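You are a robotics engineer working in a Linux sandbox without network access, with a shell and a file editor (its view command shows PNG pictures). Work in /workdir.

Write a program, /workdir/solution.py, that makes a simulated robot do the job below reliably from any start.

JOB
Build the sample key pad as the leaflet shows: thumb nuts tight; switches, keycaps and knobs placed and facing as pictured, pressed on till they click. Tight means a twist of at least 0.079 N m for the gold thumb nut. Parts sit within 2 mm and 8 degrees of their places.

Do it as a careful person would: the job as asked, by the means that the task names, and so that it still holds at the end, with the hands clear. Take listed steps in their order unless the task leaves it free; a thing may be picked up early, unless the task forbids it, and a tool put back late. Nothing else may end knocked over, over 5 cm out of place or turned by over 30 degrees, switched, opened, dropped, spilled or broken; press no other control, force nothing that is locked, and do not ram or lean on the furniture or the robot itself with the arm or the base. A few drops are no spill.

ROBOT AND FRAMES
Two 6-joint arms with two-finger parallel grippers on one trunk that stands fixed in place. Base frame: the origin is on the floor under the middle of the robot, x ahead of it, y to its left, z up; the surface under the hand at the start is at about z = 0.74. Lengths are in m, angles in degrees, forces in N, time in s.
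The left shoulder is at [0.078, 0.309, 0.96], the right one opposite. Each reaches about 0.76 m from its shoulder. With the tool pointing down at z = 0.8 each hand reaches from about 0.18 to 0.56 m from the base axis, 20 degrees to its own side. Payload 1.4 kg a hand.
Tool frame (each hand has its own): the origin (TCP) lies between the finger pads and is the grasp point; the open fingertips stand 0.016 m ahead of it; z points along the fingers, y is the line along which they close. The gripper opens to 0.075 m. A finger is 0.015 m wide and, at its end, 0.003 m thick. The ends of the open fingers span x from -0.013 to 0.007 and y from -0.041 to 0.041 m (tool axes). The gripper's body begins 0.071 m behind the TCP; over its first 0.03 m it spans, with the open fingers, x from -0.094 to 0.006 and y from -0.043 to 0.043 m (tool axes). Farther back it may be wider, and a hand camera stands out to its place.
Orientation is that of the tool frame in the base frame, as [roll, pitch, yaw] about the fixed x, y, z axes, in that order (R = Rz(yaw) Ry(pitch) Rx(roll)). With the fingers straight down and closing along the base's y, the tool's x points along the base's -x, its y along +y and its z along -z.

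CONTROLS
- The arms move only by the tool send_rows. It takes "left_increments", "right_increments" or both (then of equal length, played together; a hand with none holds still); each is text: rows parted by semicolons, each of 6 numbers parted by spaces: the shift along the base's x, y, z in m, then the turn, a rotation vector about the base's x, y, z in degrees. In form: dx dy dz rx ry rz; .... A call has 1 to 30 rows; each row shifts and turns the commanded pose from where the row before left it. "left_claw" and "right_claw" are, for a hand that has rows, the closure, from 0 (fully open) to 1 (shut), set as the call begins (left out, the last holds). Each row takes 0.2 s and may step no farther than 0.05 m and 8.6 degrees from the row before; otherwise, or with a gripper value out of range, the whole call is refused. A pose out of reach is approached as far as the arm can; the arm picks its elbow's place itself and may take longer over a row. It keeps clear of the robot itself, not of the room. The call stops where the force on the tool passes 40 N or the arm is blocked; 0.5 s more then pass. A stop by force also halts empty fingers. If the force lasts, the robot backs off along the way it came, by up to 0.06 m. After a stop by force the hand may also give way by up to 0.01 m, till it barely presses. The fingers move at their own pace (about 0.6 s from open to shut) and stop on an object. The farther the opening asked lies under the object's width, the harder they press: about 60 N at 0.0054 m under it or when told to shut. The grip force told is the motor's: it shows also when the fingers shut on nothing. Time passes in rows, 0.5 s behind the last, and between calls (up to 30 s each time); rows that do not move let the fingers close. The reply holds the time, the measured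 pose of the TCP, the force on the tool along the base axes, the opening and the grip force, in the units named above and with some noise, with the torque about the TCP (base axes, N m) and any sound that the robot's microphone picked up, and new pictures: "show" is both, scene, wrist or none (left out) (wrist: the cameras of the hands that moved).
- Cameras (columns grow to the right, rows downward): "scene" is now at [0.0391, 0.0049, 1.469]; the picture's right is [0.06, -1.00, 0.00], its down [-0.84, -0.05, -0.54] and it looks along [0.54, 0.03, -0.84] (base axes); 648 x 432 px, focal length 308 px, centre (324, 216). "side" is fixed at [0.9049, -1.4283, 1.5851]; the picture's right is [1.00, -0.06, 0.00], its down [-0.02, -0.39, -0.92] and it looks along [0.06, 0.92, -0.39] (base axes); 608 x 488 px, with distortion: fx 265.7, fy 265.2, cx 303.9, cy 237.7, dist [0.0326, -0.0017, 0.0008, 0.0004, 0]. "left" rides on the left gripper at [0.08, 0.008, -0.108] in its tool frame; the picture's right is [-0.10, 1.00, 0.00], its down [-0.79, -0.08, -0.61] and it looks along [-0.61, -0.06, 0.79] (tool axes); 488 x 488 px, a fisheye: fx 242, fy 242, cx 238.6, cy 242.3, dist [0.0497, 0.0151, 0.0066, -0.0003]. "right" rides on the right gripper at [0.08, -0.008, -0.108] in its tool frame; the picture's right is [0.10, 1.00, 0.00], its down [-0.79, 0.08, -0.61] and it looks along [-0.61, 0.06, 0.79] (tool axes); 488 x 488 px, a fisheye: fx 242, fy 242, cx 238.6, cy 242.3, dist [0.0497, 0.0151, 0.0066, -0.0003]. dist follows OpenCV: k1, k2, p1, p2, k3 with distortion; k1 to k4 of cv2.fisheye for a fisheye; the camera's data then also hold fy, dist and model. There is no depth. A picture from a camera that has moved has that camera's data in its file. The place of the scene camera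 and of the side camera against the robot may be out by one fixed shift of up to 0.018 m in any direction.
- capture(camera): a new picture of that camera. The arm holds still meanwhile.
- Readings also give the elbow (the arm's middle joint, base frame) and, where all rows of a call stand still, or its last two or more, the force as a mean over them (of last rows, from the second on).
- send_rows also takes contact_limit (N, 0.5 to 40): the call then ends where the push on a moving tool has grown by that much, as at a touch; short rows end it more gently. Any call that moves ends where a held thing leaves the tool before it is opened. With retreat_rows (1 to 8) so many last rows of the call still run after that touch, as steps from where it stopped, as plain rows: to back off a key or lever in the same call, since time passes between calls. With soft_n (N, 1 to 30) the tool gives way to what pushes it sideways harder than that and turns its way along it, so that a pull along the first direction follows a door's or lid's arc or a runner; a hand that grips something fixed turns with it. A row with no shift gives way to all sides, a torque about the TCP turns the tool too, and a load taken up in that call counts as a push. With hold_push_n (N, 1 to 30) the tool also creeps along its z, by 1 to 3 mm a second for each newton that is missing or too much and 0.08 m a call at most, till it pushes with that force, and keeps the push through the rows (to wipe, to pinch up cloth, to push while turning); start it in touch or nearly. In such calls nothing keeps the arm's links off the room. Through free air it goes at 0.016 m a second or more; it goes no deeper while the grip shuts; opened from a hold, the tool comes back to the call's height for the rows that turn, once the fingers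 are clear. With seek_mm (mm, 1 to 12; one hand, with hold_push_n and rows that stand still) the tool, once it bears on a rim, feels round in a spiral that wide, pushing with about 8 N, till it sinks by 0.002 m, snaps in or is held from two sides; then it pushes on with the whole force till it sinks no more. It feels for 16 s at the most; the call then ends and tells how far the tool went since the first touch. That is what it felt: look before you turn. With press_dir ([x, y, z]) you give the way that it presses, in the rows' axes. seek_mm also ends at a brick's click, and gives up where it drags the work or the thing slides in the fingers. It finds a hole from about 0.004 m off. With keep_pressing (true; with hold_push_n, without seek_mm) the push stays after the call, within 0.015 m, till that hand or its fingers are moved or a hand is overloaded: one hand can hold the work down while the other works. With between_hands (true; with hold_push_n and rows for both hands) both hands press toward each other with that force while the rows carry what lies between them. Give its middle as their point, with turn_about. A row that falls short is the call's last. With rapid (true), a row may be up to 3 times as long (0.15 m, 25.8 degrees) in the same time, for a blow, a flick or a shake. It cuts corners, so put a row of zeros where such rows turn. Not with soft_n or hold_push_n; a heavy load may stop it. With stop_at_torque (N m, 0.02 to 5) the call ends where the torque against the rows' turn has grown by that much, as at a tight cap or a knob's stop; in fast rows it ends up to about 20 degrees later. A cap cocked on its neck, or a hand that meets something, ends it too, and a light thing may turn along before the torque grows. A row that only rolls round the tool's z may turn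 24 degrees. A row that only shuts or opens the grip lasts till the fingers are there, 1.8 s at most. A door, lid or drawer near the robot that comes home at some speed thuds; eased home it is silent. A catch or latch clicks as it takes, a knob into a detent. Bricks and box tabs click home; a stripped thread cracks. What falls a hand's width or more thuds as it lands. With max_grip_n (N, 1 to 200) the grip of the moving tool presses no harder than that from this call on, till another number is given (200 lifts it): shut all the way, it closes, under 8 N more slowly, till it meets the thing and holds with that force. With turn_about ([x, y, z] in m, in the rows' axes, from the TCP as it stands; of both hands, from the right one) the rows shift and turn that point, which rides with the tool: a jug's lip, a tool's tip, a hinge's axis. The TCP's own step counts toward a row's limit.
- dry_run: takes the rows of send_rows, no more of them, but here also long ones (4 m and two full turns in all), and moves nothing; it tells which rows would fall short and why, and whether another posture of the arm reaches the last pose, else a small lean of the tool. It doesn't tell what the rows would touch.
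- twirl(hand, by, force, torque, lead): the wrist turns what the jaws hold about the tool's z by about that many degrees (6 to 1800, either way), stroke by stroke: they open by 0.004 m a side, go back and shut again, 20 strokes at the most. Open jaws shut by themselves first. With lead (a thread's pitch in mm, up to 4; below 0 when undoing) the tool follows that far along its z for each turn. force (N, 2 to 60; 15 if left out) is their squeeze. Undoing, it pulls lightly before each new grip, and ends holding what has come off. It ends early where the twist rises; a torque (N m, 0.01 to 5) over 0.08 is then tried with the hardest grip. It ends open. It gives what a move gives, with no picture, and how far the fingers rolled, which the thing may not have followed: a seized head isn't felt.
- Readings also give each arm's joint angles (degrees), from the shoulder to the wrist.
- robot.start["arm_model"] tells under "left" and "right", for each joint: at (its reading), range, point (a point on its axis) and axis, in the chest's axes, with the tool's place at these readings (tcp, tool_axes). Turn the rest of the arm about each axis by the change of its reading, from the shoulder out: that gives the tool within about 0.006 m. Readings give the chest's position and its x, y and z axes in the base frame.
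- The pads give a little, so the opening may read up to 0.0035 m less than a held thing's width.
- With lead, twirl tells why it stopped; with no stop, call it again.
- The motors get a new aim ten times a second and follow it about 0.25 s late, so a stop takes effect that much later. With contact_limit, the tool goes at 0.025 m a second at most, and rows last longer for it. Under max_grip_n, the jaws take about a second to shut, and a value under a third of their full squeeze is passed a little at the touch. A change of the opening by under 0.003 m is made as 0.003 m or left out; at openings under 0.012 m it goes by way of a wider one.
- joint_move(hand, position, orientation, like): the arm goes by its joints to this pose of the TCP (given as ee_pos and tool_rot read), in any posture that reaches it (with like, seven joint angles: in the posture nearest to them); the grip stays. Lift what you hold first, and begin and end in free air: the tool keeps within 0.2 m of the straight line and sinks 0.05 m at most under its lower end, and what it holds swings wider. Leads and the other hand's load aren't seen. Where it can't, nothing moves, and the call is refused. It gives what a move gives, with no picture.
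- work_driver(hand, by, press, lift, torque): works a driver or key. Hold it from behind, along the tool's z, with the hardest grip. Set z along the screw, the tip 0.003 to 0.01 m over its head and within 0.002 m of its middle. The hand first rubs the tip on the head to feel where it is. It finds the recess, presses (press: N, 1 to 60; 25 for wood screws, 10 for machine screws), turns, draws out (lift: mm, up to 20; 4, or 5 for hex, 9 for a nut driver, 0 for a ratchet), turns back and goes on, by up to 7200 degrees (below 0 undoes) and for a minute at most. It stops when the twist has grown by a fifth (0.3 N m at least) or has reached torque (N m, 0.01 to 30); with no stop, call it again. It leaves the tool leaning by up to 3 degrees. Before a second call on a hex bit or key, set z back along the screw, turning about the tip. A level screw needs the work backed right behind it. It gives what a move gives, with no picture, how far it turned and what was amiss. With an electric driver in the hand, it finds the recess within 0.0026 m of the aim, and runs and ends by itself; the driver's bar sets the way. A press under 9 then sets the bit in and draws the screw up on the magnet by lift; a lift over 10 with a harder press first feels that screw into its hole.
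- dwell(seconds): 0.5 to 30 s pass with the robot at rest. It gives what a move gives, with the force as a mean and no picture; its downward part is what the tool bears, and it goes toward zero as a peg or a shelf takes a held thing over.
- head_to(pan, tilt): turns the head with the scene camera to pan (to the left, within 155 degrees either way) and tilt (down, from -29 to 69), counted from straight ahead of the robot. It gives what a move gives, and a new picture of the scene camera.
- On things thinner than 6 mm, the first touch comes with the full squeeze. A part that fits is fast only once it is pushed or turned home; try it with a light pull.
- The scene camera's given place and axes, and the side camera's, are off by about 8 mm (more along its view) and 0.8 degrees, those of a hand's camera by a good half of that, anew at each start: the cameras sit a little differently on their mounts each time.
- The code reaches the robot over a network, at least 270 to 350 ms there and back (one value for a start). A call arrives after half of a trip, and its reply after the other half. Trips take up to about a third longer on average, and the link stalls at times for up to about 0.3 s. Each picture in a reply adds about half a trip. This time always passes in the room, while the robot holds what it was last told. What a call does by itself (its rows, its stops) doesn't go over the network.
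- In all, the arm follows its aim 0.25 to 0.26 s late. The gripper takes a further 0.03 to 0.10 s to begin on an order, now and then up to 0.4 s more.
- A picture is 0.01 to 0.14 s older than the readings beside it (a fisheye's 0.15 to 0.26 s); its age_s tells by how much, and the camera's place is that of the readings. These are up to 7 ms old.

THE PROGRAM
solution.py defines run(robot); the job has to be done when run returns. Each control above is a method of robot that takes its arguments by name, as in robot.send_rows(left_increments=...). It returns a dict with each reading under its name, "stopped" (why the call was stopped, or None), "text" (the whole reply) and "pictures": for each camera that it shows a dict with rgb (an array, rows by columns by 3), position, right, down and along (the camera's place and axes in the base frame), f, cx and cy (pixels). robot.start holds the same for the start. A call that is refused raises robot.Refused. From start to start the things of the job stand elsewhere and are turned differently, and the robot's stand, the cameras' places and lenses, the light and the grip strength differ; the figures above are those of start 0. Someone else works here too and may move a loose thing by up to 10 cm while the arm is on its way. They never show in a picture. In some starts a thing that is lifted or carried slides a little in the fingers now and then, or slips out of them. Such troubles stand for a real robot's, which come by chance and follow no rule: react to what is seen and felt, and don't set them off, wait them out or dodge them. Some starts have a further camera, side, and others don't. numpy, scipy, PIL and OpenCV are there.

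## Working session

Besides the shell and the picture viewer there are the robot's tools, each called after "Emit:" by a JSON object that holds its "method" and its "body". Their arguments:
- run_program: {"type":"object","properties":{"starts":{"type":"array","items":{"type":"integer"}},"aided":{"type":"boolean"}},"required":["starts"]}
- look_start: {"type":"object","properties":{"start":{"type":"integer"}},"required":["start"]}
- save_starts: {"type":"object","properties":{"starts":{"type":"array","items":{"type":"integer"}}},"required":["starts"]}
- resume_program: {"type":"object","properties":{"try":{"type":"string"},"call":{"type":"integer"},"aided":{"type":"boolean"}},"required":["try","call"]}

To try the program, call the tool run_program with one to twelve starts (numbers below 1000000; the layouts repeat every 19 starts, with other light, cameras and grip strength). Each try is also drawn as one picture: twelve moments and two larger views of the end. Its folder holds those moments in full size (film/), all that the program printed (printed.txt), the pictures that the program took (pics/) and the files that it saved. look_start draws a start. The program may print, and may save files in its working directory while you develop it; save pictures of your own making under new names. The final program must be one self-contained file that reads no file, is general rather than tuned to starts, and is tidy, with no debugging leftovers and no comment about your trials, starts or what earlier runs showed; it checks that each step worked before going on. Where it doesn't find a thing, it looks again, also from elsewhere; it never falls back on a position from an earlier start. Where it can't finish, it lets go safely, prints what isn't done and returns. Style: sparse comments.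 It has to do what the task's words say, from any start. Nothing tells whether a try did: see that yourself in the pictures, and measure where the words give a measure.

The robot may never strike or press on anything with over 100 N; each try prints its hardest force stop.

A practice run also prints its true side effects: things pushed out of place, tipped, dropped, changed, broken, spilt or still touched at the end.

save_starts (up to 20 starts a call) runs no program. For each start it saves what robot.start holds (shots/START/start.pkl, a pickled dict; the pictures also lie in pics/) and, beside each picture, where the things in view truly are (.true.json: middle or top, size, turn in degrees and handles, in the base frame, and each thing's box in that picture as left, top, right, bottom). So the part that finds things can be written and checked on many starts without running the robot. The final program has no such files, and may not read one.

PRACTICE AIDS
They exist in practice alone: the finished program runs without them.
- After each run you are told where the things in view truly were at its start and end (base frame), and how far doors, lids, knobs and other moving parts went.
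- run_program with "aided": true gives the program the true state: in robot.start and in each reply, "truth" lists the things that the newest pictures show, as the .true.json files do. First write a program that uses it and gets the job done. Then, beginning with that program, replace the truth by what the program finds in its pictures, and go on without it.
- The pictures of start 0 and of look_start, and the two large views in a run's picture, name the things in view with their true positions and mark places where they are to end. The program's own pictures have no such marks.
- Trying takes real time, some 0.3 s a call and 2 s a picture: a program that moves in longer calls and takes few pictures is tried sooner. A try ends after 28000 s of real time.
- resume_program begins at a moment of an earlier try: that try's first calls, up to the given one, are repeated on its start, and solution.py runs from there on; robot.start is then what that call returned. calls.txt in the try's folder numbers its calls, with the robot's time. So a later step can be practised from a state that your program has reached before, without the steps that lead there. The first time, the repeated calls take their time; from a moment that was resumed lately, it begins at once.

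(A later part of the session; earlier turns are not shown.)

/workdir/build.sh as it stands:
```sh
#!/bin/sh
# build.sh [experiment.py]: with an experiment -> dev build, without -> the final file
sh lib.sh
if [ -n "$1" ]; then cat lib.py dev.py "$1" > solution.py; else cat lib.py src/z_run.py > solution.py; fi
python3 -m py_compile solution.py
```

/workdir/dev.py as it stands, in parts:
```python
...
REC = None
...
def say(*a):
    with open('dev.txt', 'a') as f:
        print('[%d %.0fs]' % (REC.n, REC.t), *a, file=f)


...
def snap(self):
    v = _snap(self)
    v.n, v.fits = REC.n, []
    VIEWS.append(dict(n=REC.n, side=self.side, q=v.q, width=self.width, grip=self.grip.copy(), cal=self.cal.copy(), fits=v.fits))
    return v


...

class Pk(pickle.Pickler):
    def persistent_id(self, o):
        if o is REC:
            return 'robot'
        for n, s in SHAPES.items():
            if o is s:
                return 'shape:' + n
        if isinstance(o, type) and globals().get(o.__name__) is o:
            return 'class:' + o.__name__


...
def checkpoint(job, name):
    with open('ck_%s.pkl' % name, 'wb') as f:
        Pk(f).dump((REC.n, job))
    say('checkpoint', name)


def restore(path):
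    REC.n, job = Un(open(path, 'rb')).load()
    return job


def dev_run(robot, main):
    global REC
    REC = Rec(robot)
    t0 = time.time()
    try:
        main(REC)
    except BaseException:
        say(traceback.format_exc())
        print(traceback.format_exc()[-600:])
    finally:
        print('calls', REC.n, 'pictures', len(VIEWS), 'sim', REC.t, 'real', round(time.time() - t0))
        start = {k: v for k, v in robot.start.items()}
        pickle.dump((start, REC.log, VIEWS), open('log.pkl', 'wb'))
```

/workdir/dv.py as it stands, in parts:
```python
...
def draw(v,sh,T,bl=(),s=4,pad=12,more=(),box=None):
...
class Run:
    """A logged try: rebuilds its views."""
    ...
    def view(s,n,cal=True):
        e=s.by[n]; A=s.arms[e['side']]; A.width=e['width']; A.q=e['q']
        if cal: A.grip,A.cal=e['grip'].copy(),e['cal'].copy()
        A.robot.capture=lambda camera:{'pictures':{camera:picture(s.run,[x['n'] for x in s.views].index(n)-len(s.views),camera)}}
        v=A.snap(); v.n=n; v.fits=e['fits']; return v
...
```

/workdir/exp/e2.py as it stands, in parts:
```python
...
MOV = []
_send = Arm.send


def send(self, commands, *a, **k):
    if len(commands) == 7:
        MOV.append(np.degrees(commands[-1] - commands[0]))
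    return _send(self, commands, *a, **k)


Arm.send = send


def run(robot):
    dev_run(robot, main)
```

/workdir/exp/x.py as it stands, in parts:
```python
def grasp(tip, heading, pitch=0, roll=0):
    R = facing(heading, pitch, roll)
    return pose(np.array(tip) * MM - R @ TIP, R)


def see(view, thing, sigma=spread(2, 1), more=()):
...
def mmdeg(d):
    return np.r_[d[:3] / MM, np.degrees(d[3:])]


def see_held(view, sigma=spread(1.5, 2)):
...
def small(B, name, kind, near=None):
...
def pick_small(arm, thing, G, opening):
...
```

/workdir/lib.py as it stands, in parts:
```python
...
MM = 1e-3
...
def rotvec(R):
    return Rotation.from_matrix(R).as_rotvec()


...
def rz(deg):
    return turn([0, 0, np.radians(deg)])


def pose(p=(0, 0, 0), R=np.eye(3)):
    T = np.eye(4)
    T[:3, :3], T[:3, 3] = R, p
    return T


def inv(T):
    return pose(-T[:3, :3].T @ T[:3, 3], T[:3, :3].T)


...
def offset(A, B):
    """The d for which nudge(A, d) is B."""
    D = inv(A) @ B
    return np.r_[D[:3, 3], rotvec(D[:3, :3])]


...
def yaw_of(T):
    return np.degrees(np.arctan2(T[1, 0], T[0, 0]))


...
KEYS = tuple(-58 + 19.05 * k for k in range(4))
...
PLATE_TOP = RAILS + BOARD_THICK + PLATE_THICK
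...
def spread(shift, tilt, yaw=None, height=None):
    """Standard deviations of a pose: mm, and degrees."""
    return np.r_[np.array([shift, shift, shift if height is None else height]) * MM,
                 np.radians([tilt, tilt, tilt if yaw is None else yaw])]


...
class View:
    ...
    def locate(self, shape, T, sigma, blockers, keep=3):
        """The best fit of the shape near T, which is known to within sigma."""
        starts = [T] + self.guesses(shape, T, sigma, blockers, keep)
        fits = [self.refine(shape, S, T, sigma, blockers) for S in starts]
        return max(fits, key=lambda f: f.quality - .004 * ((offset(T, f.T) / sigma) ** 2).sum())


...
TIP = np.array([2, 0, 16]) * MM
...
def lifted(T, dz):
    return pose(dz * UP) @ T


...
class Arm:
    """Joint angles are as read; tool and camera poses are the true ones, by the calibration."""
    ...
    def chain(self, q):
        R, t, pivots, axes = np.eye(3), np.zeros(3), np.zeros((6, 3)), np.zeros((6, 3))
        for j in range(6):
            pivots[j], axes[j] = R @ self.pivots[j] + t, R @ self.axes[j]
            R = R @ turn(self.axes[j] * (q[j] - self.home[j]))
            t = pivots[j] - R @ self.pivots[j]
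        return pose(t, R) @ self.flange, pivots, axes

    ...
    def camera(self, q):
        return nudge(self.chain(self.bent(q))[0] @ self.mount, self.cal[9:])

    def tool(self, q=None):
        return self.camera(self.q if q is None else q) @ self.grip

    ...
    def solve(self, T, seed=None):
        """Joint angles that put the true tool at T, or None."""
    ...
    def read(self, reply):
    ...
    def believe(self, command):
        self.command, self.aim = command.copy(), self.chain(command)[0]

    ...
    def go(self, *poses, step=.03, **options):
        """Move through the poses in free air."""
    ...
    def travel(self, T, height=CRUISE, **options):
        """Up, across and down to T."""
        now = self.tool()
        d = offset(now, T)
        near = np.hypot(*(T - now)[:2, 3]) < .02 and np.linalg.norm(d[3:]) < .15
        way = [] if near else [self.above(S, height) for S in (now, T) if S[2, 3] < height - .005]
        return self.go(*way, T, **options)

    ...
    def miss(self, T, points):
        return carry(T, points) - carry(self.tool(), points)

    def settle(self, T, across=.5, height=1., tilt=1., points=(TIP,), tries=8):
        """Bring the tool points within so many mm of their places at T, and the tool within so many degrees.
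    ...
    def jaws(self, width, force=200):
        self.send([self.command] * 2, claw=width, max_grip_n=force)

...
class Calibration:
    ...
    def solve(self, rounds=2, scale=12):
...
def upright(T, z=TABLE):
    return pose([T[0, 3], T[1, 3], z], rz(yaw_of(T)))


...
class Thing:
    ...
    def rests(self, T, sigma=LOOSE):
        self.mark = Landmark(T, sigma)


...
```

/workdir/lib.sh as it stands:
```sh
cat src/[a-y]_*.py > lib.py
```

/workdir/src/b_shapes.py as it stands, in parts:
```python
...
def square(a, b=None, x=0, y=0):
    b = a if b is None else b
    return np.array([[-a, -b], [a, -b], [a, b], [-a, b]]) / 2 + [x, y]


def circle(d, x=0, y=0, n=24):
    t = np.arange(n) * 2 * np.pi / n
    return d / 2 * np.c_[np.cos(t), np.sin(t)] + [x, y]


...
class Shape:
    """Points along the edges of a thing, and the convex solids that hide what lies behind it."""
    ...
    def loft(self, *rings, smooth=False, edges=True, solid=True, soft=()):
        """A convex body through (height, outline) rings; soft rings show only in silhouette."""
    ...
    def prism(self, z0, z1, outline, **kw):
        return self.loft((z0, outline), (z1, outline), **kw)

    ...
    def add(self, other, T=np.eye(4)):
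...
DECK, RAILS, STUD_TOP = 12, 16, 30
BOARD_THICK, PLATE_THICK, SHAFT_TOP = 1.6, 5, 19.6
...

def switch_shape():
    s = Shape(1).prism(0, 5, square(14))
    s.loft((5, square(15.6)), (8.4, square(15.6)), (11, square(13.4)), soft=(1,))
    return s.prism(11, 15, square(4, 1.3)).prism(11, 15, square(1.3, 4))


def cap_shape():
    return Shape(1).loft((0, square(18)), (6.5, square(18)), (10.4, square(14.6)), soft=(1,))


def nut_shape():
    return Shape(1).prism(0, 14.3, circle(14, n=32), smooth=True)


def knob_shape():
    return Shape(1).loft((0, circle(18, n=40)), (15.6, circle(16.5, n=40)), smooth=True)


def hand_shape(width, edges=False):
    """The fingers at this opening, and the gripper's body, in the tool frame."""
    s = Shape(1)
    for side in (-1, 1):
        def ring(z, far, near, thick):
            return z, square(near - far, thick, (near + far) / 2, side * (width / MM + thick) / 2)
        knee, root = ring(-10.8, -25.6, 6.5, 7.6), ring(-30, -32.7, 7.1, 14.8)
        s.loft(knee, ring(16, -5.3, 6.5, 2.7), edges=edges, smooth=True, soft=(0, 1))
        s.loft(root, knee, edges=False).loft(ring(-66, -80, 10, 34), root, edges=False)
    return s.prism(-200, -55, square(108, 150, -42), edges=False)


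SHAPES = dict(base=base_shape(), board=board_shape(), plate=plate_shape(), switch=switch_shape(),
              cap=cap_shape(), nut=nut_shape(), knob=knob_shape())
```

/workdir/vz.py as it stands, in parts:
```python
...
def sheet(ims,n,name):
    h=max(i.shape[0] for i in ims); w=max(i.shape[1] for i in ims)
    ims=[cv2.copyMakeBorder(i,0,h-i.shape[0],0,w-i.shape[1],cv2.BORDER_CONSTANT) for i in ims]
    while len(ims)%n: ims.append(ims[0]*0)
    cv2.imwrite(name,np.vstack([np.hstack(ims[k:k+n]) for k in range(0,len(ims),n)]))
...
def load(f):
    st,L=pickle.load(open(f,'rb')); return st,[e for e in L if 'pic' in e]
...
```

View /workdir/v/a.png

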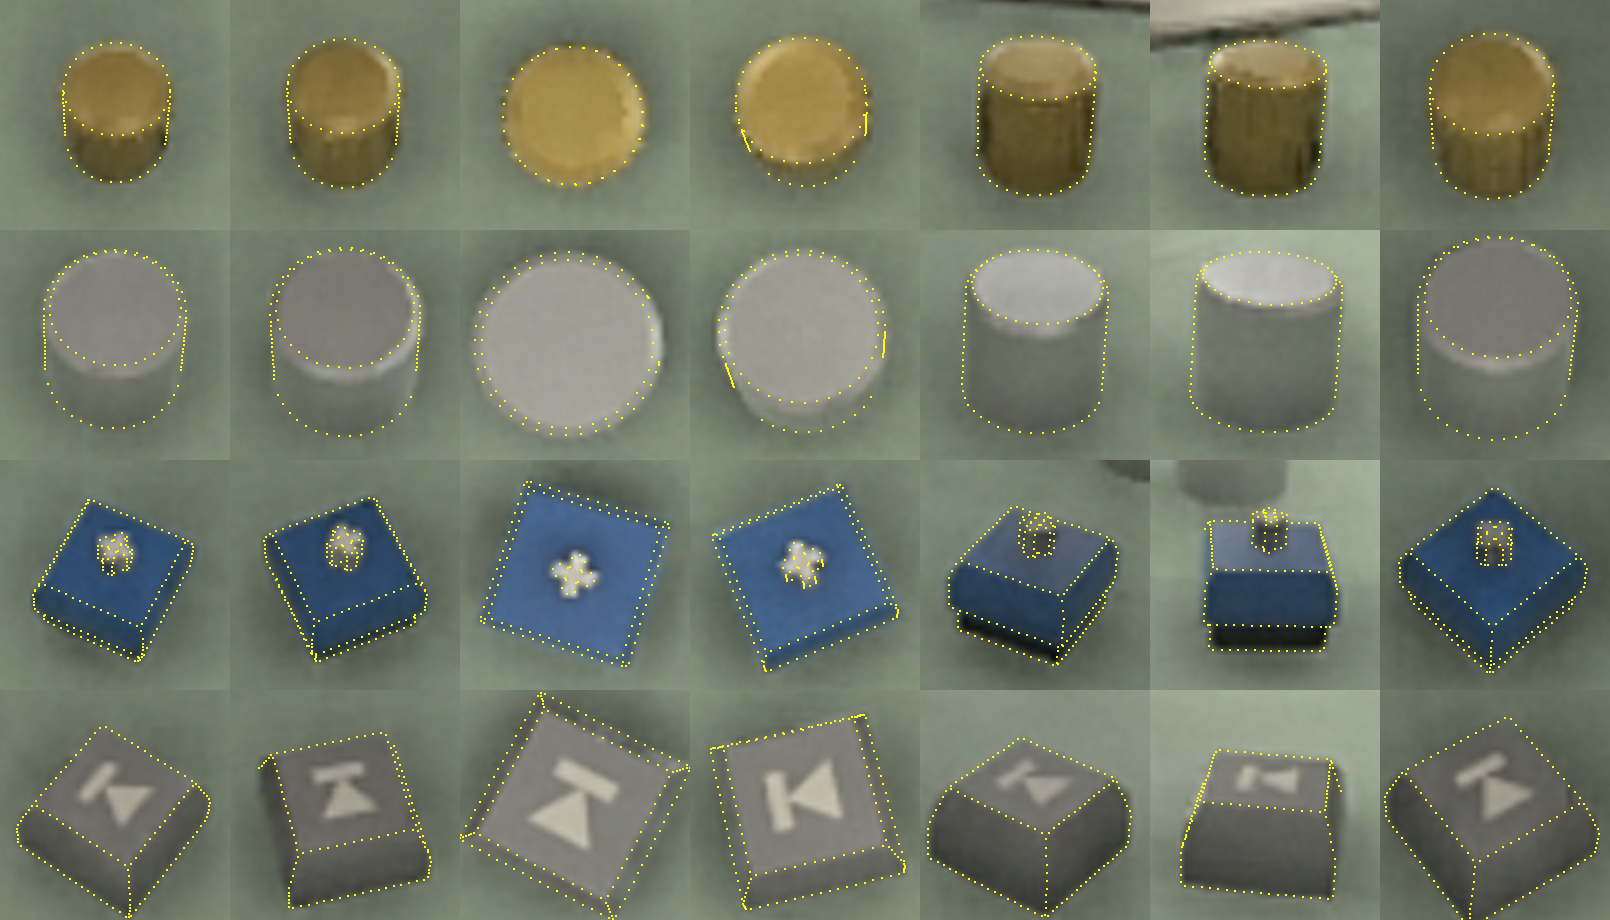

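```bash
cd /workdir && export OMP_NUM_THREADS=1 OPENBLAS_NUM_THREADS=1 && python3 - <<'E'
import re
s=open('src/b_shapes.py').read()
a=s.index('def switch_shape'); b=s.index('def hand_shape')
s=s[:a]+'''def switch_shape():
    s = Shape(1).prism(0, 4, square(13.7))
    s.loft((4, square(15.4)), (8.7, square(15.4)), (10.8, square(13.6)), soft=(1,))
    return s.prism(10.8, 14.7, square(4, 1.3)).prism(10.8, 14.7, square(1.3, 4))


def cap_shape():
    return Shape(1).loft((0, square(17.9)), (7, square(17.9)), (10.3, square(14.5)), soft=(1,))


def nut_shape():
    return Shape(1).prism(0, 13.6, circle(13.5, n=32), smooth=True)


def knob_shape():
    return Shape(1).loft((0, circle(18, n=40)), (15.2, circle(17.9, n=40)), (16, circle(16.2, n=40)),
                         smooth=True, soft=(1,))


'''+s[b:]
open('src/b_shapes.py','w').write(s)
E
sh lib.sh; cat > t6.py <<'E'
from dv import *
R=Run('017_start0'); data=pickle.load(open('runs/017_start0/data.pkl','rb'))
A=Shape().add(SHAPES['base']).add(SHAPES['board'],pose([0,0,RAILS*MM])).add(SHAPES['plate'],pose([0,0,(RAILS+BOARD_THICK)*MM]))
ims=[]
for k,n,T in data:
    if k=='stack':
        v=R.view(n); T0=T@pose([0,0,-(RAILS+BOARD_THICK)*MM])
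        f=v.locate(A,T0,spread(2,1),v.hand); g=v.locate(SHAPES['plate'],T,spread(2,1),v.hand)
        eye=v.arm.camera(v.q); W=eye@f.T
        print(n,round(f.quality,2),f.count,round(g.quality,2),g.count,W[:3,3]*1e3,np.degrees(rotvec(W[:3,:3]@rz(90))),offset(f.T@pose([0,0,(RAILS+BOARD_THICK)*MM]),g.T)[:3]*1e3)
        ims.append(draw(v,A,f.T,v.hand,s=3,pad=6))
cv2.imwrite('v/a.png',sheet(ims[:4],2)) if False else None
W=1700; rows=[]; 
out=np.zeros((1250,1800,3),np.uint8); x=y=h=0
for im in ims:
    if im.shape[0]>im.shape[1]: im=np.ascontiguousarray(np.rot90(im))
    if x+im.shape[1]>1800: x=0;y+=h;h=0
    if y+im.shape[0]>1250: break
    out[y:y+im.shape[0],x:x+im.shape[1]]=im; x+=im.shape[1]; h=max(h,im.shape[0])
cv2.imwrite('v/a.png',out[:y+h])
E
python3 t6.py; cat vz.py
```

```text
252 0.71 970 0.74 498 [303.77  29.48 740.17] [ 0.05  1.33 -0.91] [-0.16 -0.03 -0.15]
254 0.75 693 0.8 368 [302.37  32.   741.03] [-0.29  1.62 -0.59] [-0.04  0.07  0.06]
256 0.66 943 0.81 513 [303.85  30.45 739.56] [-0.07  0.06 -0.84] [ 0.28 -0.21  0.33]
258 0.75 1052 0.89 581 [302.25  31.58 739.7 ] [-0.19  0.23 -0.53] [-0.   -0.11  0.05]
260 0.62 744 0.7 419 [302.06  30.93 739.8 ] [ 0.26  0.6  -0.64] [1.91 0.27 1.82]
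import pickle,cv2,numpy as np
def pic(r): return list(r['pictures'].values())[0]
def up(p): return np.ascontiguousarray(p['rgb'][::-1,::-1,::-1])
def crop(im,x0,y0,x1,y1,s): return cv2.resize(im[y0:y1,x0:x1],None,fx=s,fy=s,interpolation=cv2.INTER_CUBIC)
def sheet(ims,n,name):
    h=max(i.shape[0] for i in ims); w=max(i.shape[1] for i in ims)
    ims=[cv2.copyMakeBorder(i,0,h-i.shape[0],0,w-i.shape[1],cv2.BORDER_CONSTANT) for i in ims]
    while len(ims)%n: ims.append(ims[0]*0)
    cv2.imwrite(name,np.vstack([np.hstack(ims[k:k+n]) for k in range(0,len(ims),n)]))
def proj(p,X):
    X=np.asarray(X,float); C=np.array([p['right'],p['down'],p['along']])
    Y=(X-p['position'])@C.T
    r=np.hypot(Y[...,0],Y[...,1]); t=np.arctan2(r,Y[...,2]); k=p['dist']; t2=t*t
    d=t*(1+t2*(k[0]+t2*(k[1]+t2*(k[2]+t2*k[3]))))/np.maximum(r,1e-12)
    return np.stack([p['cx']+p['f']*d*Y[...,0],p['cy']+p['fy']*d*Y[...,1]],-1)
def load(f):
    st,L=pickle.load(open(f,'rb')); return st,[e for e in L if 'pic' in e]
def around(im,x,y,h,s):
    M=np.array([[s,0,s*(h-x)],[0,s,s*(h-y)]],float)
    return cv2.warpAffine(im,M,(int(2*h*s),int(2*h*s)),flags=cv2.INTER_CUBIC)
```

View /workdir/v/a.png

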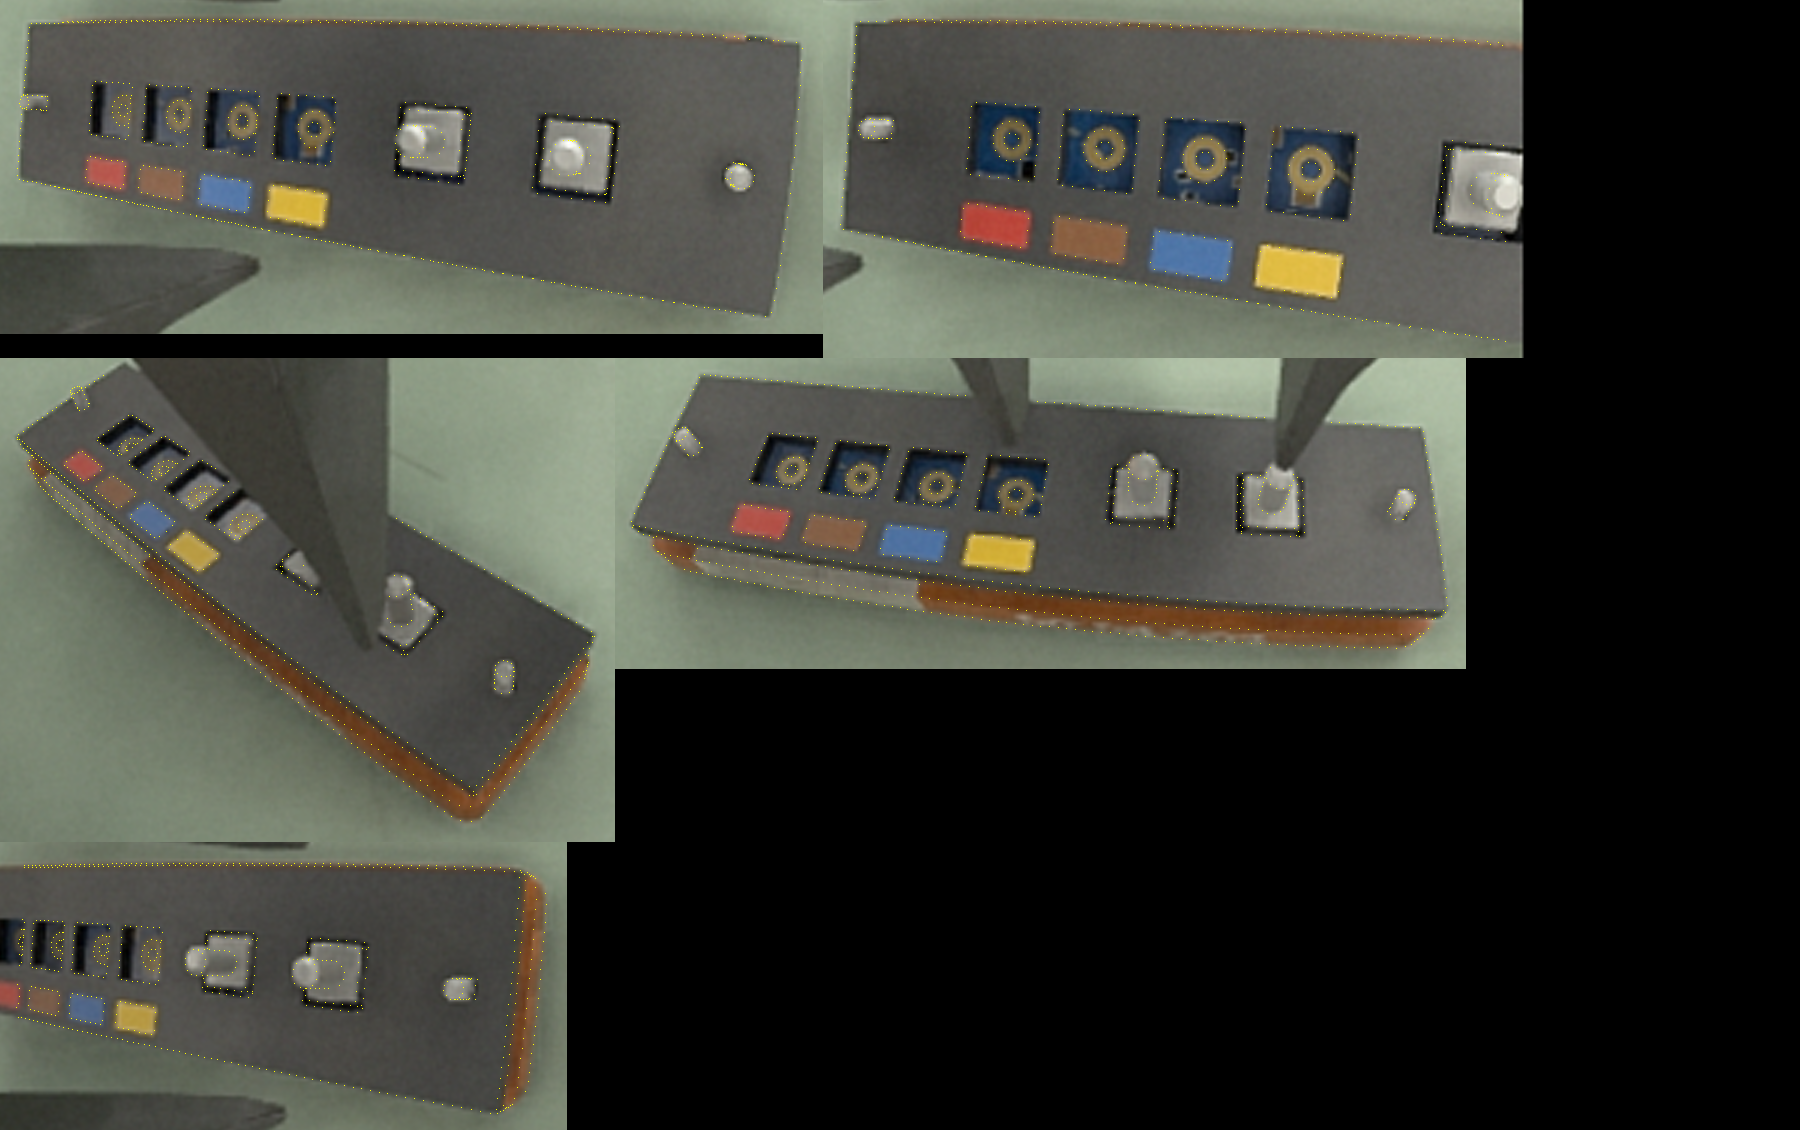

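```bash
cd /workdir && export OMP_NUM_THREADS=1 OPENBLAS_NUM_THREADS=1 && python3 - <<'E'
s=open('dev.py').read()
s=s.replace('''class Pk(''','''_send = Arm.send
SENT = []


def send(self, commands, *a, **k):
    text = _send(self, commands, *a, **k)
    r = self.reply
    SENT.append((REC.n, self.side, self.command.copy(), self.q.copy(), np.r_[r[self.side + '_ft_force'], r[self.side + '_ft_torque']]))
    return text


Arm.send = send


class Pk(''')
s=s.replace("open('log.pkl', 'wb'))","open('log.pkl', 'wb'))\n        pickle.dump(SENT, open('sent.pkl', 'wb'))")
open('dev.py','w').write(s)
E
cat > exp/h2.py <<'E'

PAD = Shape().add(SHAPES['base']).add(SHAPES['board'], pose([0, 0, RAILS * MM])).add(SHAPES['plate'], pose([0, 0, (RAILS + BOARD_THICK) * MM]))
SHAPES['pad'] = PAD


def truth(name, near=None):
    ts = [t for t in REC.truth or [] if t['name'] == name]
    return [(t['centre'], t['yaw'], t['tilt']) for t in ts]


def pad_of(B):
    pad = Thing('pad', 'pad')
    pad.rests(B.plate.T @ pose([0, 0, -(RAILS + BOARD_THICK) * MM]))
    return pad


def both(arm, pad, seat, held_sigma=spread(.5, 1, 2, .3)):
    v = arm.snap()
    solids = see_held(v, held_sigma)
    see(v, pad, spread(2, 1), solids)
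    rel = offset(pad.T @ seat, arm.tool() @ arm.hold)
    say('   part off seat', mmdeg(rel))
    return rel


def where(arm, pad, seat, tag=''):
    say('  ', tag, mmdeg(offset(pad.T @ seat, arm.tool() @ arm.hold)), 'F', arm.force, 'T', arm.reply[arm.side + '_ft_torque'], 'w %.1f' % (arm.width / MM))


def level(T):
    """The nearest pose of a part that stands upright."""
    return pose(T[:3, 3], rz(yaw_of(T)))
E
cat > exp/e1.py <<'E'


def main(robot):
    B = restore('/workdir/runs/015_start0/ck_right.pkl')
    arm, pad = B.arms[1], pad_of(B)
    t = small(B, 'blue key switch', 'switch')
    G = grasp([0, 0, 5], 0)
    say(yaw_of(t.T), yaw_of(pad.T))
    pick_small(arm, t, G, .03)
    seat = pose(np.array([KEYS[2], 0, PLATE_TOP - 4]) * MM, rz(180))
    def goal(dx=0, dy=0, dz=0):
        return pad.T @ pose(np.array([dx, dy, dz]) * MM) @ seat @ inv(arm.hold)
    arm.travel(goal(dz=15), height=.81)
    both(arm, pad, seat)
    arm.go(goal(dz=8), step=.004)
    both(arm, pad, seat)
    checkpoint((B, pad, t), 'sw')
    for dx, dy in ((3, 0), (0, 2), (0, 1), (0, 0)):
        arm.settle(goal(dx, dy, 7), .4, 2, 2, points=[arm.hold[:3, 3]])
        where(arm, pad, seat, 'hover %s %s' % (dx, dy))
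        for dz in (3, 0, -3):
            arm.go(goal(dx, dy, dz), step=.002)
            where(arm, pad, seat, 'to %s' % dz)
        both(arm, pad, seat)
        if dx or dy:
            arm.go(goal(dx, dy, 9), step=.004)
    for f in (8, 14, 20, 28):
        arm.send([arm.command] * 10, hold_push_n=f)
        where(arm, pad, seat, 'push %s' % f)
    both(arm, pad, seat)
    say(truth('blue key switch'), truth('switch plate'))
    arm.believe(arm.q)
E
cat exp/h1.py exp/h2.py exp/e1.py > exp/x.py && sh build.sh exp/x.py
```

```text
(no output)
```

Emit:
{"method": "resume_program", "body": {"try": "015_start0", "call": 189, "aided": true}}

```text
start 0: the program ran to its end; ended at 482 s after 63 calls; force stops 0; side effects: wkey plate is still touched; wkey blue is still touched; picture: runs/018_start0/film.png
truly, at the start (base frame, m): key pad base middle [0.454, 0.014, 0.755], turned -9.0 degrees; key pad board middle [0.417, 0.297, 0.752], turned -115.0 degrees; switch plate middle [0.582, 0.289, 0.758], turned -89.0 degrees; gold thumb nut middle [0.418, -0.159, 0.747], turned 106.0 degrees; plain silver knob middle [0.54, -0.168, 0.748], turned -33.0 degrees; gold thumb nut middle [0.605, -0.203, 0.747], turned -24.0 degrees; plain silver knob middle [0.396, -0.222, 0.748], turned -45.0 degrees; red key switch middle [0.69, -0.264, 0.748], turned -80.0 degrees; brown key switch middle [0.584, -0.06, 0.748], turned 172.0 degrees; blue key switch middle [0.351, -0.207, 0.748], turned 69.0 degrees; yellow key switch middle [0.682, -0.153, 0.748], turned 113.0 degrees; white back keycap middle [0.667, 0.056, 0.745], turned 68.0 degrees; green play keycap middle [0.518, 0.192, 0.745], turned -55.0 degrees; orange pause keycap middle [0.607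, 0.101, 0.745], turned -157.0 degrees; grey skip keycap middle [0.485, -0.274, 0.745], turned 59.0 degrees; corroded grey battery middle [0.61, -0.46, 0.766], turned -90.0 degrees
truly, at the end (base frame, m): key pad base middle [0.292, 0.028, 0.755], turned -90.0 degrees; key pad board middle [0.292, 0.028, 0.766], turned -90.0 degrees; switch plate middle [0.292, 0.028, 0.76], turned -90.0 degrees; gold thumb nut middle [0.418, -0.159, 0.747], turned 106.0 degrees; plain silver knob middle [0.54, -0.168, 0.748], turned -33.0 degrees; gold thumb nut middle [0.605, -0.203, 0.747], turned -24.0 degrees; plain silver knob middle [0.396, -0.222, 0.748], turned -45.0 degrees; red key switch middle [0.69, -0.264, 0.748], turned -80.0 degrees; brown key switch middle [0.584, -0.06, 0.748], turned 172.0 degrees; blue key switch middle [0.292, 0.048, 0.767], turned 88.0 degrees; yellow key switch middle [0.682, -0.153, 0.748], turned 113.0 degrees; white back keycap middle [0.667, 0.056, 0.745], turned 68.0 degrees; green play keycap middle [0.518, 0.192, 0.745], turned -55.0 degrees; orange pause keycap middle [0.607, 0.101, 0.745], turned -157.0 degrees; grey skip keycap middle [0.485, -0.274, 0.745], turned 59.0 degrees
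calls 252 pictures 12 sim 481.4 real 177
```

```bash
cd /workdir && cat runs/018_start0/dev.txt | cut -c1-220
```

```text
[189 0s] 69.0 -90.64336167328067
[191 368s] see blue key switch q 0.68 n 176 moved [-4.1   3.42 -0.26  0.05 -0.02  0.01]
[193 370s] see blue key switch q 0.60 n 178 moved [ 0.73  0.3  -0.7  -0.01 -0.01 -1.44]
[194 373s] at grasp [[1.82 1.34 0.64]] [0.6 1.  0.5]
[196 375s] gripped 0.0145 59.9 [[1.5  1.15 0.92]] [0.4 0.6 0.6]
[196 375s] hold [ 1.64  0.    0.92 -0.05 -0.08  0.09]
[197 375s] held blue key switch q 0.66 n 122 moved [-1.32  0.1   0.03  0.45  0.01  0.09]
[199 377s] held blue key switch q 0.73 n 122 moved [ 0.02  0.02  0.01  0.1  -0.23 -0.06]
[199 377s] hold [ 0.34  0.12  0.96  0.5  -0.3   0.12]
[201 381s] held blue key switch q 0.64 n 124 moved [-0.16  0.08  0.06  0.02  0.04  0.05]
[201 381s] see pad q 0.75 n 698 moved [ 0.29 -1.06  0.01 -1.01  0.16 -0.05]
[201 381s]    part off seat [-1.01  2.68 13.65 -1.12  0.41  0.27]
[203 384s] held blue key switch q 0.65 n 124 moved [-0.1  -0.04  0.13  0.19  0.03  0.05]
[203 384s] see pad q 0.77 n 667 moved [ 0.75  0.67 -0.03 -0.4  -0.16 -0.18]
[203 384s]    part off seat [ 0.64  3.39  8.12 -0.07 -0.    0.46]
[203 384s] checkpoint sw
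[211 403s]    hover 3 0 [-3.86  1.21  7.76 -0.08 -0.66  0.69] F [ 0.1 -0.2 -0.5] T [-0.04, 0.01, 0.01] w 14.5
[212 404s]    to 3 [-4.15  0.57  3.98 -0.12 -0.01  0.18] F [-1.  -0.7  0.7] T [0.03, -0.01, -0.01] w 14.5
[213 406s]    to 0 [-3.65  0.64  3.75  0.11  0.03 -0.05] F [-1.3 -1.1  1.8] T [0.0, -0.02, -0.01] w 14.5
[214 408s]    to -3 [-3.27  1.33  3.82 -0.    0.07  0.13] F [-0.9 -0.2  4.4] T [-0.03, 0.02, 0.03] w 14.5
[215 408s] held blue key switch q 0.66 n 125 moved [-0.07  0.07  0.08 -0.27  0.04  0.49]
[215 408s] see pad q 0.72 n 612 moved [-0.48 -0.12 -0.26  0.11  0.04  0.07]
[215 408s]    part off seat [-2.5   0.93  4.07 -0.06  0.01  0.56]
[222 424s]    hover 0 2 [ 0.05 -1.66  7.9  -0.96 -0.6  -0.29] F [-0.6  0.2  0. ] T [-0.01, 0.02, 0.0] w 14.5
[223 426s]    to 3 [ 0.55 -1.73  4.22  0.19  0.15 -0.1 ] F [-0.5 -1.3  0.4] T [-0.04, -0.03, -0.02] w 14.5
[224 427s]    to 0 [ 0.51 -2.19  4.16 -0.01 -0.02 -0.1 ] F [0.6 1.4 3.4] T [0.04, -0.02, -0.01] w 14.5
[225 429s]    to -3 [ 0.74 -1.62  3.97 -0.15 -0.12  0.  ] F [-0.9 -0.4  4.4] T [0.06, -0.04, 0.02] w 14.5
[226 429s] held blue key switch q 0.65 n 125 moved [-0.11  0.07  0.02  0.19  0.4   0.12]
[226 429s] see pad q 0.72 n 607 moved [ 0.78  0.07  0.42 -0.52 -0.27  0.11]
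[226 429s]    part off seat [ 2.5  -1.32  3.85 -0.4  -0.16  0.03]
[230 438s]    hover 0 1 [-0.2  -1.13  7.82  0.22  0.23  0.8 ] F [-0.1 -1.5 -0.1] T [0.0, -0.02, -0.02] w 14.5
[231 440s]    to 3 [ 0.99 -0.94  4.06 -0.05 -0.05  0.16] F [0.6 1.9 2.3] T [0.05, -0.04, 0.0] w 14.5
[232 442s]    to 0 [ 0.9  -1.25  3.87 -0.03 -0.11  0.13] F [-0.4  0.6  3.4] T [0.02, -0.04, -0.01] w 14.5
[233 444s]    to -3 [ 0.37 -1.03  3.45  0.05  0.02  0.07] F [-0.5  0.1  4.1] T [0.02, 0.0, 0.01] w 14.5
[234 444s] held blue key switch q 0.67 n 129 moved [ 0.03  0.06  0.04 -0.04 -0.22  0.44]
[234 444s] see pad q 0.70 n 610 moved [-0.04  0.25 -0.03  0.19  0.19 -0.15]
[234 444s]    part off seat [ 1.76 -0.74  3.6   0.3  -0.19  0.67]
[243 464s]    hover 0 0 [-0.82 -0.15  7.55  0.12 -0.18 -0.5 ] F [ 1.3  0.7 -0.2] T [-0.01, 0.03, -0.01] w 14.5
[244 466s]    to 3 [-0.1   1.11  3.08  0.31  0.13  0.11] F [-0.3 -2.5  1. ] T [0.0, 0.03, -0.01] w 14.5
[245 467s]    to 0 [-0.27  0.81  2.89  0.29  0.08 -0.02] F [0.6 0.6 1.7] T [0.01, 0.02, 0.0] w 14.5
[246 469s]    to -3 [-0.39  1.45  2.56  0.13  0.19  0.1 ] F [0.3 0.4 4. ] T [0.02, -0.01, 0.05] w 14.5
[247 469s] held blue key switch q 0.67 n 128 moved [-0.08 -0.02  0.06  0.08  0.14 -0.08]
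[247 469s] see pad q 0.73 n 604 moved [-0.72 -0.91 -0.01 -0.17 -0.02  0.16]
[247 469s]    part off seat [ 0.21  0.36  2.76  0.1   0.11 -0.14]
[248 473s]    push 8 [-0.72  0.17  0.17 -0.11  0.27 -0.16] F [0.2 1.3 8. ] T [0.03, -0.09, -0.02] w 14.5
[249 476s]    push 14 [-1.05 -0.24 -0.33 -0.46  0.46 -0.24] F [-1.3  0.8 13.2] T [0.07, -0.03, 0.01] w 14.3
[250 478s]    push 20 [-1.09 -0.28 -0.92 -0.66  0.59 -0.25] F [-1.4  0.  18.9] T [0.07, 0.07, 0.0] w 14.3
[251 481s]    push 28 [-1.22 -0.22 -1.43 -0.87  0.75 -0.3 ] F [-2.7 -1.8 27.3] T [0.07, 0.2, 0.0] w 14.3
[252 481s] held blue key switch q 0.62 n 124 moved [ 0.05  0.03  0.03  0.08 -0.04 -0.1 ]
[252 481s] see pad q 0.78 n 670 moved [ 0.25  0.38 -2.23  0.09  0.1  -0.37]
[252 481s]    part off seat [ 0.49  0.22  0.91 -0.6   0.63 -0.  ]
[252 481s] [([0.292, 0.048, 0.767], 88.0, 1)] [([0.292, 0.028, 0.76], -90.0, 0)]
```

```bash
cd /workdir && export OMP_NUM_THREADS=1 OPENBLAS_NUM_THREADS=1 && cat > t7.py <<'E'
from dv import *
import sys
run=sys.argv[1]; lo,hi=int(sys.argv[2]),int(sys.argv[3])
R=Run(run); S=pickle.load(open(f'runs/{run}/sent.pkl','rb'))
D=[];TAU=[]
for n,side,c,q,w in S:
    if lo<=n<=hi:
        A=R.arms[side]; T,p,a=A.chain(q); J=np.vstack([np.cross(a,T[:3,3]-p).T,a.T])
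        D.append(c-q); TAU.append(-J.T@w)
D=np.array(D);TAU=np.array(TAU)
for j in range(6):
    k,b=np.polyfit(D[:,j],TAU[:,j],1); print(j+1,'K %.1f b %.2f'%(k,b),'res %.3f'%np.std(TAU[:,j]-k*D[:,j]-b),'range',np.degrees([D[:,j].min(),D[:,j].max()]))
E
python3 t7.py 018_start0 0 246
```

```text
1 K 20.8 b 0.00 res 0.206 range [-0.41  0.17]
2 K 23.5 b 0.06 res 0.552 range [-1.06  1.43]
3 K 26.2 b 0.09 res 0.378 range [-1.21  0.97]
4 K 6.7 b -0.07 res 0.236 range [-1.32  0.6 ]
5 K 2.4 b -0.01 res 0.077 range [-0.46  0.5 ]
6 K -0.7 b -0.00 res 0.038 range [-0.56  0.7 ]
```

```bash
cd /workdir && cat >> exp/h2.py <<'E'


def resync(arm, T):
    q = arm.solve(T)
    N = arm.chain(q)[0]
    r = arm.robot.joint_move(hand=arm.side, position=N[:3, 3].round(4).tolist(),
                             orientation=Rotation.from_matrix(N[:3, :3]).as_euler('xyz', degrees=True).round(2).tolist(),
                             like=np.degrees(np.insert(q, 2, 0)).round(1).tolist())
    arm.read(r)
    arm.believe(q)
    say('resync', np.degrees(q - arm.q))
E
cat > exp/e1.py <<'E'


def main(robot):
    B, pad, t = restore('/workdir/runs/018_start0/ck_sw.pkl')
    arm = B.arms[1]
    seat = pose(np.array([KEYS[2], 0, PLATE_TOP - 4]) * MM, rz(180))
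    def goal(dx=0, dy=0, dz=0):
        return pad.T @ pose(np.array([dx, dy, dz]) * MM) @ seat @ inv(arm.hold)
    arm.go(goal(2, -1.5, 12), goal(2, -1.5, 5), step=.003)
    where(arm, pad, seat, 'hover')
    arm.send([arm.command] * 5, hold_push_n=12, seek_mm=4, press_dir=[0, 0, -1])
    where(arm, pad, seat, 'seek')
    both(arm, pad, seat)
    say(truth('blue key switch'), truth('switch plate'))
    arm.jaws(.03)
    arm.held = None
    arm.send([arm.solve(lifted(arm.tool(arm.command), .04))])
    top = pad.T @ seat @ grasp([0, 0, 14.7], 0)
    resync(arm, lifted(top, .015))
    arm.jaws(0)
    t.rests(pad.T @ seat)
    v = arm.snap()
    see(v, pad)
    top = pad.T @ seat @ grasp([0, 0, 14.7], 0)
    arm.go(lifted(top, .003), step=.003)
    say(truth('blue key switch'), arm.miss(top, [TIP]) / MM)
    for d in (3, 8, 13, 18, 23, 28, 33, 38):
        arm.send([arm.solve(lifted(top, -d * MM))] * 3)
        say(d, arm.miss(top, [TIP]) / MM, arm.force, arm.reply['right_ft_torque'], np.degrees(arm.command - arm.q))
        if arm.reply['stopped']:
            break
    arm.snap()
    say(truth('blue key switch'), truth('switch plate'))
    arm.go(lifted(top, .02))
    arm.snap()
    say(truth('blue key switch'), truth('switch plate'))
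E
cat exp/h1.py exp/h2.py exp/e1.py > exp/x.py && sh build.sh exp/x.py
```

```text
(no output)
```

Emit:
{"method": "resume_program", "body": {"try": "018_start0", "call": 203, "aided": true}}

```text
start 0: the program ran to its end; ended at 427 s after 20 calls; force stops 0; side effects: none; picture: runs/019_start0/film.png
truly, at the start (base frame, m): key pad base middle [0.454, 0.014, 0.755], turned -9.0 degrees; key pad board middle [0.417, 0.297, 0.752], turned -115.0 degrees; switch plate middle [0.582, 0.289, 0.758], turned -89.0 degrees; gold thumb nut middle [0.418, -0.159, 0.747], turned 106.0 degrees; plain silver knob middle [0.54, -0.168, 0.748], turned -33.0 degrees; gold thumb nut middle [0.605, -0.203, 0.747], turned -24.0 degrees; plain silver knob middle [0.396, -0.222, 0.748], turned -45.0 degrees; red key switch middle [0.69, -0.264, 0.748], turned -80.0 degrees; brown key switch middle [0.584, -0.06, 0.748], turned 172.0 degrees; blue key switch middle [0.351, -0.207, 0.748], turned 69.0 degrees; yellow key switch middle [0.682, -0.153, 0.748], turned 113.0 degrees; white back keycap middle [0.667, 0.056, 0.745], turned 68.0 degrees; green play keycap middle [0.518, 0.192, 0.745], turned -55.0 degrees; orange pause keycap middle [0.607, 0.101, 0.745], turned -157.0 degrees; grey skip keycap middle [0.485, -0.274, 0.745], turned 59.0 degrees; corroded grey battery middle [0.61, -0.46, 0.766], turned -90.0 degrees
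truly, at the end (base frame, m): key pad base middle [0.292, 0.028, 0.755], turned -90.0 degrees; key pad board middle [0.292, 0.028, 0.766], turned -90.0 degrees; switch plate middle [0.291, 0.028, 0.76], turned -90.0 degrees; gold thumb nut middle [0.418, -0.159, 0.747], turned 106.0 degrees; plain silver knob middle [0.54, -0.168, 0.748], turned -33.0 degrees; gold thumb nut middle [0.605, -0.203, 0.747], turned -24.0 degrees; plain silver knob middle [0.396, -0.222, 0.748], turned -45.0 degrees; red key switch middle [0.69, -0.264, 0.748], turned -80.0 degrees; brown key switch middle [0.584, -0.06, 0.748], turned 172.0 degrees; blue key switch middle [0.291, 0.047, 0.768], turned 87.0 degrees; yellow key switch middle [0.682, -0.153, 0.748], turned 113.0 degrees; white back keycap middle [0.667, 0.056, 0.745], turned 68.0 degrees; green play keycap middle [0.518, 0.192, 0.745], turned -55.0 degrees; orange pause keycap middle [0.607, 0.101, 0.745], turned -157.0 degrees; grey skip keycap middle [0.485, -0.274, 0.745], turned 59.0 degrees
calls 223 pictures 4 sim 426.5 real 63
```

```bash
cd /workdir && cat runs/019_start0/dev.txt | cut -c1-330
```

```text
[204 386s]    hover [-2.71  1.57  5.73 -0.09 -0.06  0.06] F [-0.4  0.8 -0.1] T [-0.01, 0.02, 0.01] w 14.5
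[205 404s]    >> send_rows the right tool went since the first touch: [0.0002, -0.0004, 0.0002]
[205 404s]    seek [-3.8   1.73  3.32 -1.23 -0.9  -0.82] F [1.7 0.1 9.4] T [-0.03, 0.05, 0.01] w 14.5
[206 404s] held blue key switch q 0.62 n 124 moved [-0.09  0.14  0.09  0.15  0.39  0.5 ]
[206 404s] see pad q 0.75 n 683 moved [ 0.02 -0.09 -0.69  0.44  0.11 -0.01]
[206 404s]    part off seat [-2.06  1.74  4.3  -0.58 -0.57 -0.23]
[206 404s] [([0.29, 0.045, 0.771], 89.0, 1)] [([0.292, 0.028, 0.76], -90.0, 0)]
[209 408s] resync [-0.19  0.29  0.11 -0.08 -0.71 -0.35]
[211 410s] see pad q 0.62 n 797 moved [-0.11 -0.66  0.53 -0.06  0.07  0.02]
[212 412s] [([0.291, 0.047, 0.769], 85.0, 22)] [[-0.28 -1.37 -3.77]]
[213 414s] 3 [[-0.59 -1.92 -2.91]] [0.5 1.4 3.6] [-0.01, -0.02, -0.01] [-0.06  0.55  0.46 -0.59 -0.02 -0.22]
[214 416s] 8 [[-0.72 -1.93 -2.73]] [-0.3  0.3  5. ] [-0.01, 0.03, -0.02] [-0.03  1.17  0.49 -1.07 -0.01 -0.26]
[215 417s] 13 [[-0.32 -2.15 -2.63]] [-0.3  0.   6.1] [0.02, 0.06, -0.02] [-0.1   1.64  0.79 -1.88 -0.02 -0.25]
[216 418s] 18 [[-0.63 -1.94 -2.43]] [0.3 0.5 7.9] [-0.02, 0.02, -0.05] [-0.07  2.17  0.96 -2.54 -0.07 -0.28]
[217 420s] 23 [[-0.82 -1.93 -2.33]] [ 1.4  2.2 10.2] [-0.03, 0.04, -0.01] [-0.05  2.68  1.2  -3.27 -0.07 -0.27]
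[218 422s] 28 [[-0.83 -1.94 -2.13]] [-0.5  0.6 12.2] [-0.03, 0.02, 0.03] [-0.05  3.21  1.35 -3.95 -0.07 -0.27]
[219 423s] 33 [[-0.74 -2.05 -1.92]] [-1.1 -1.1 13. ] [-0.07, 0.05, -0.01] [-0.09  3.73  1.54 -4.67 -0.12 -0.24]
[220 424s] 38 [[-0.42 -2.33 -1.82]] [-2.6 -0.2 14.5] [-0.06, 0.04, 0.02] [-0.17  4.27  1.71 -5.38 -0.2  -0.33]
[221 424s] [([0.291, 0.047, 0.768], 87.0, 23)] [([0.291, 0.028, 0.76], -90.0, 0)]
[223 426s] [([0.291, 0.047, 0.768], 87.0, 23)] [([0.291, 0.028, 0.76], -90.0, 0)]
```

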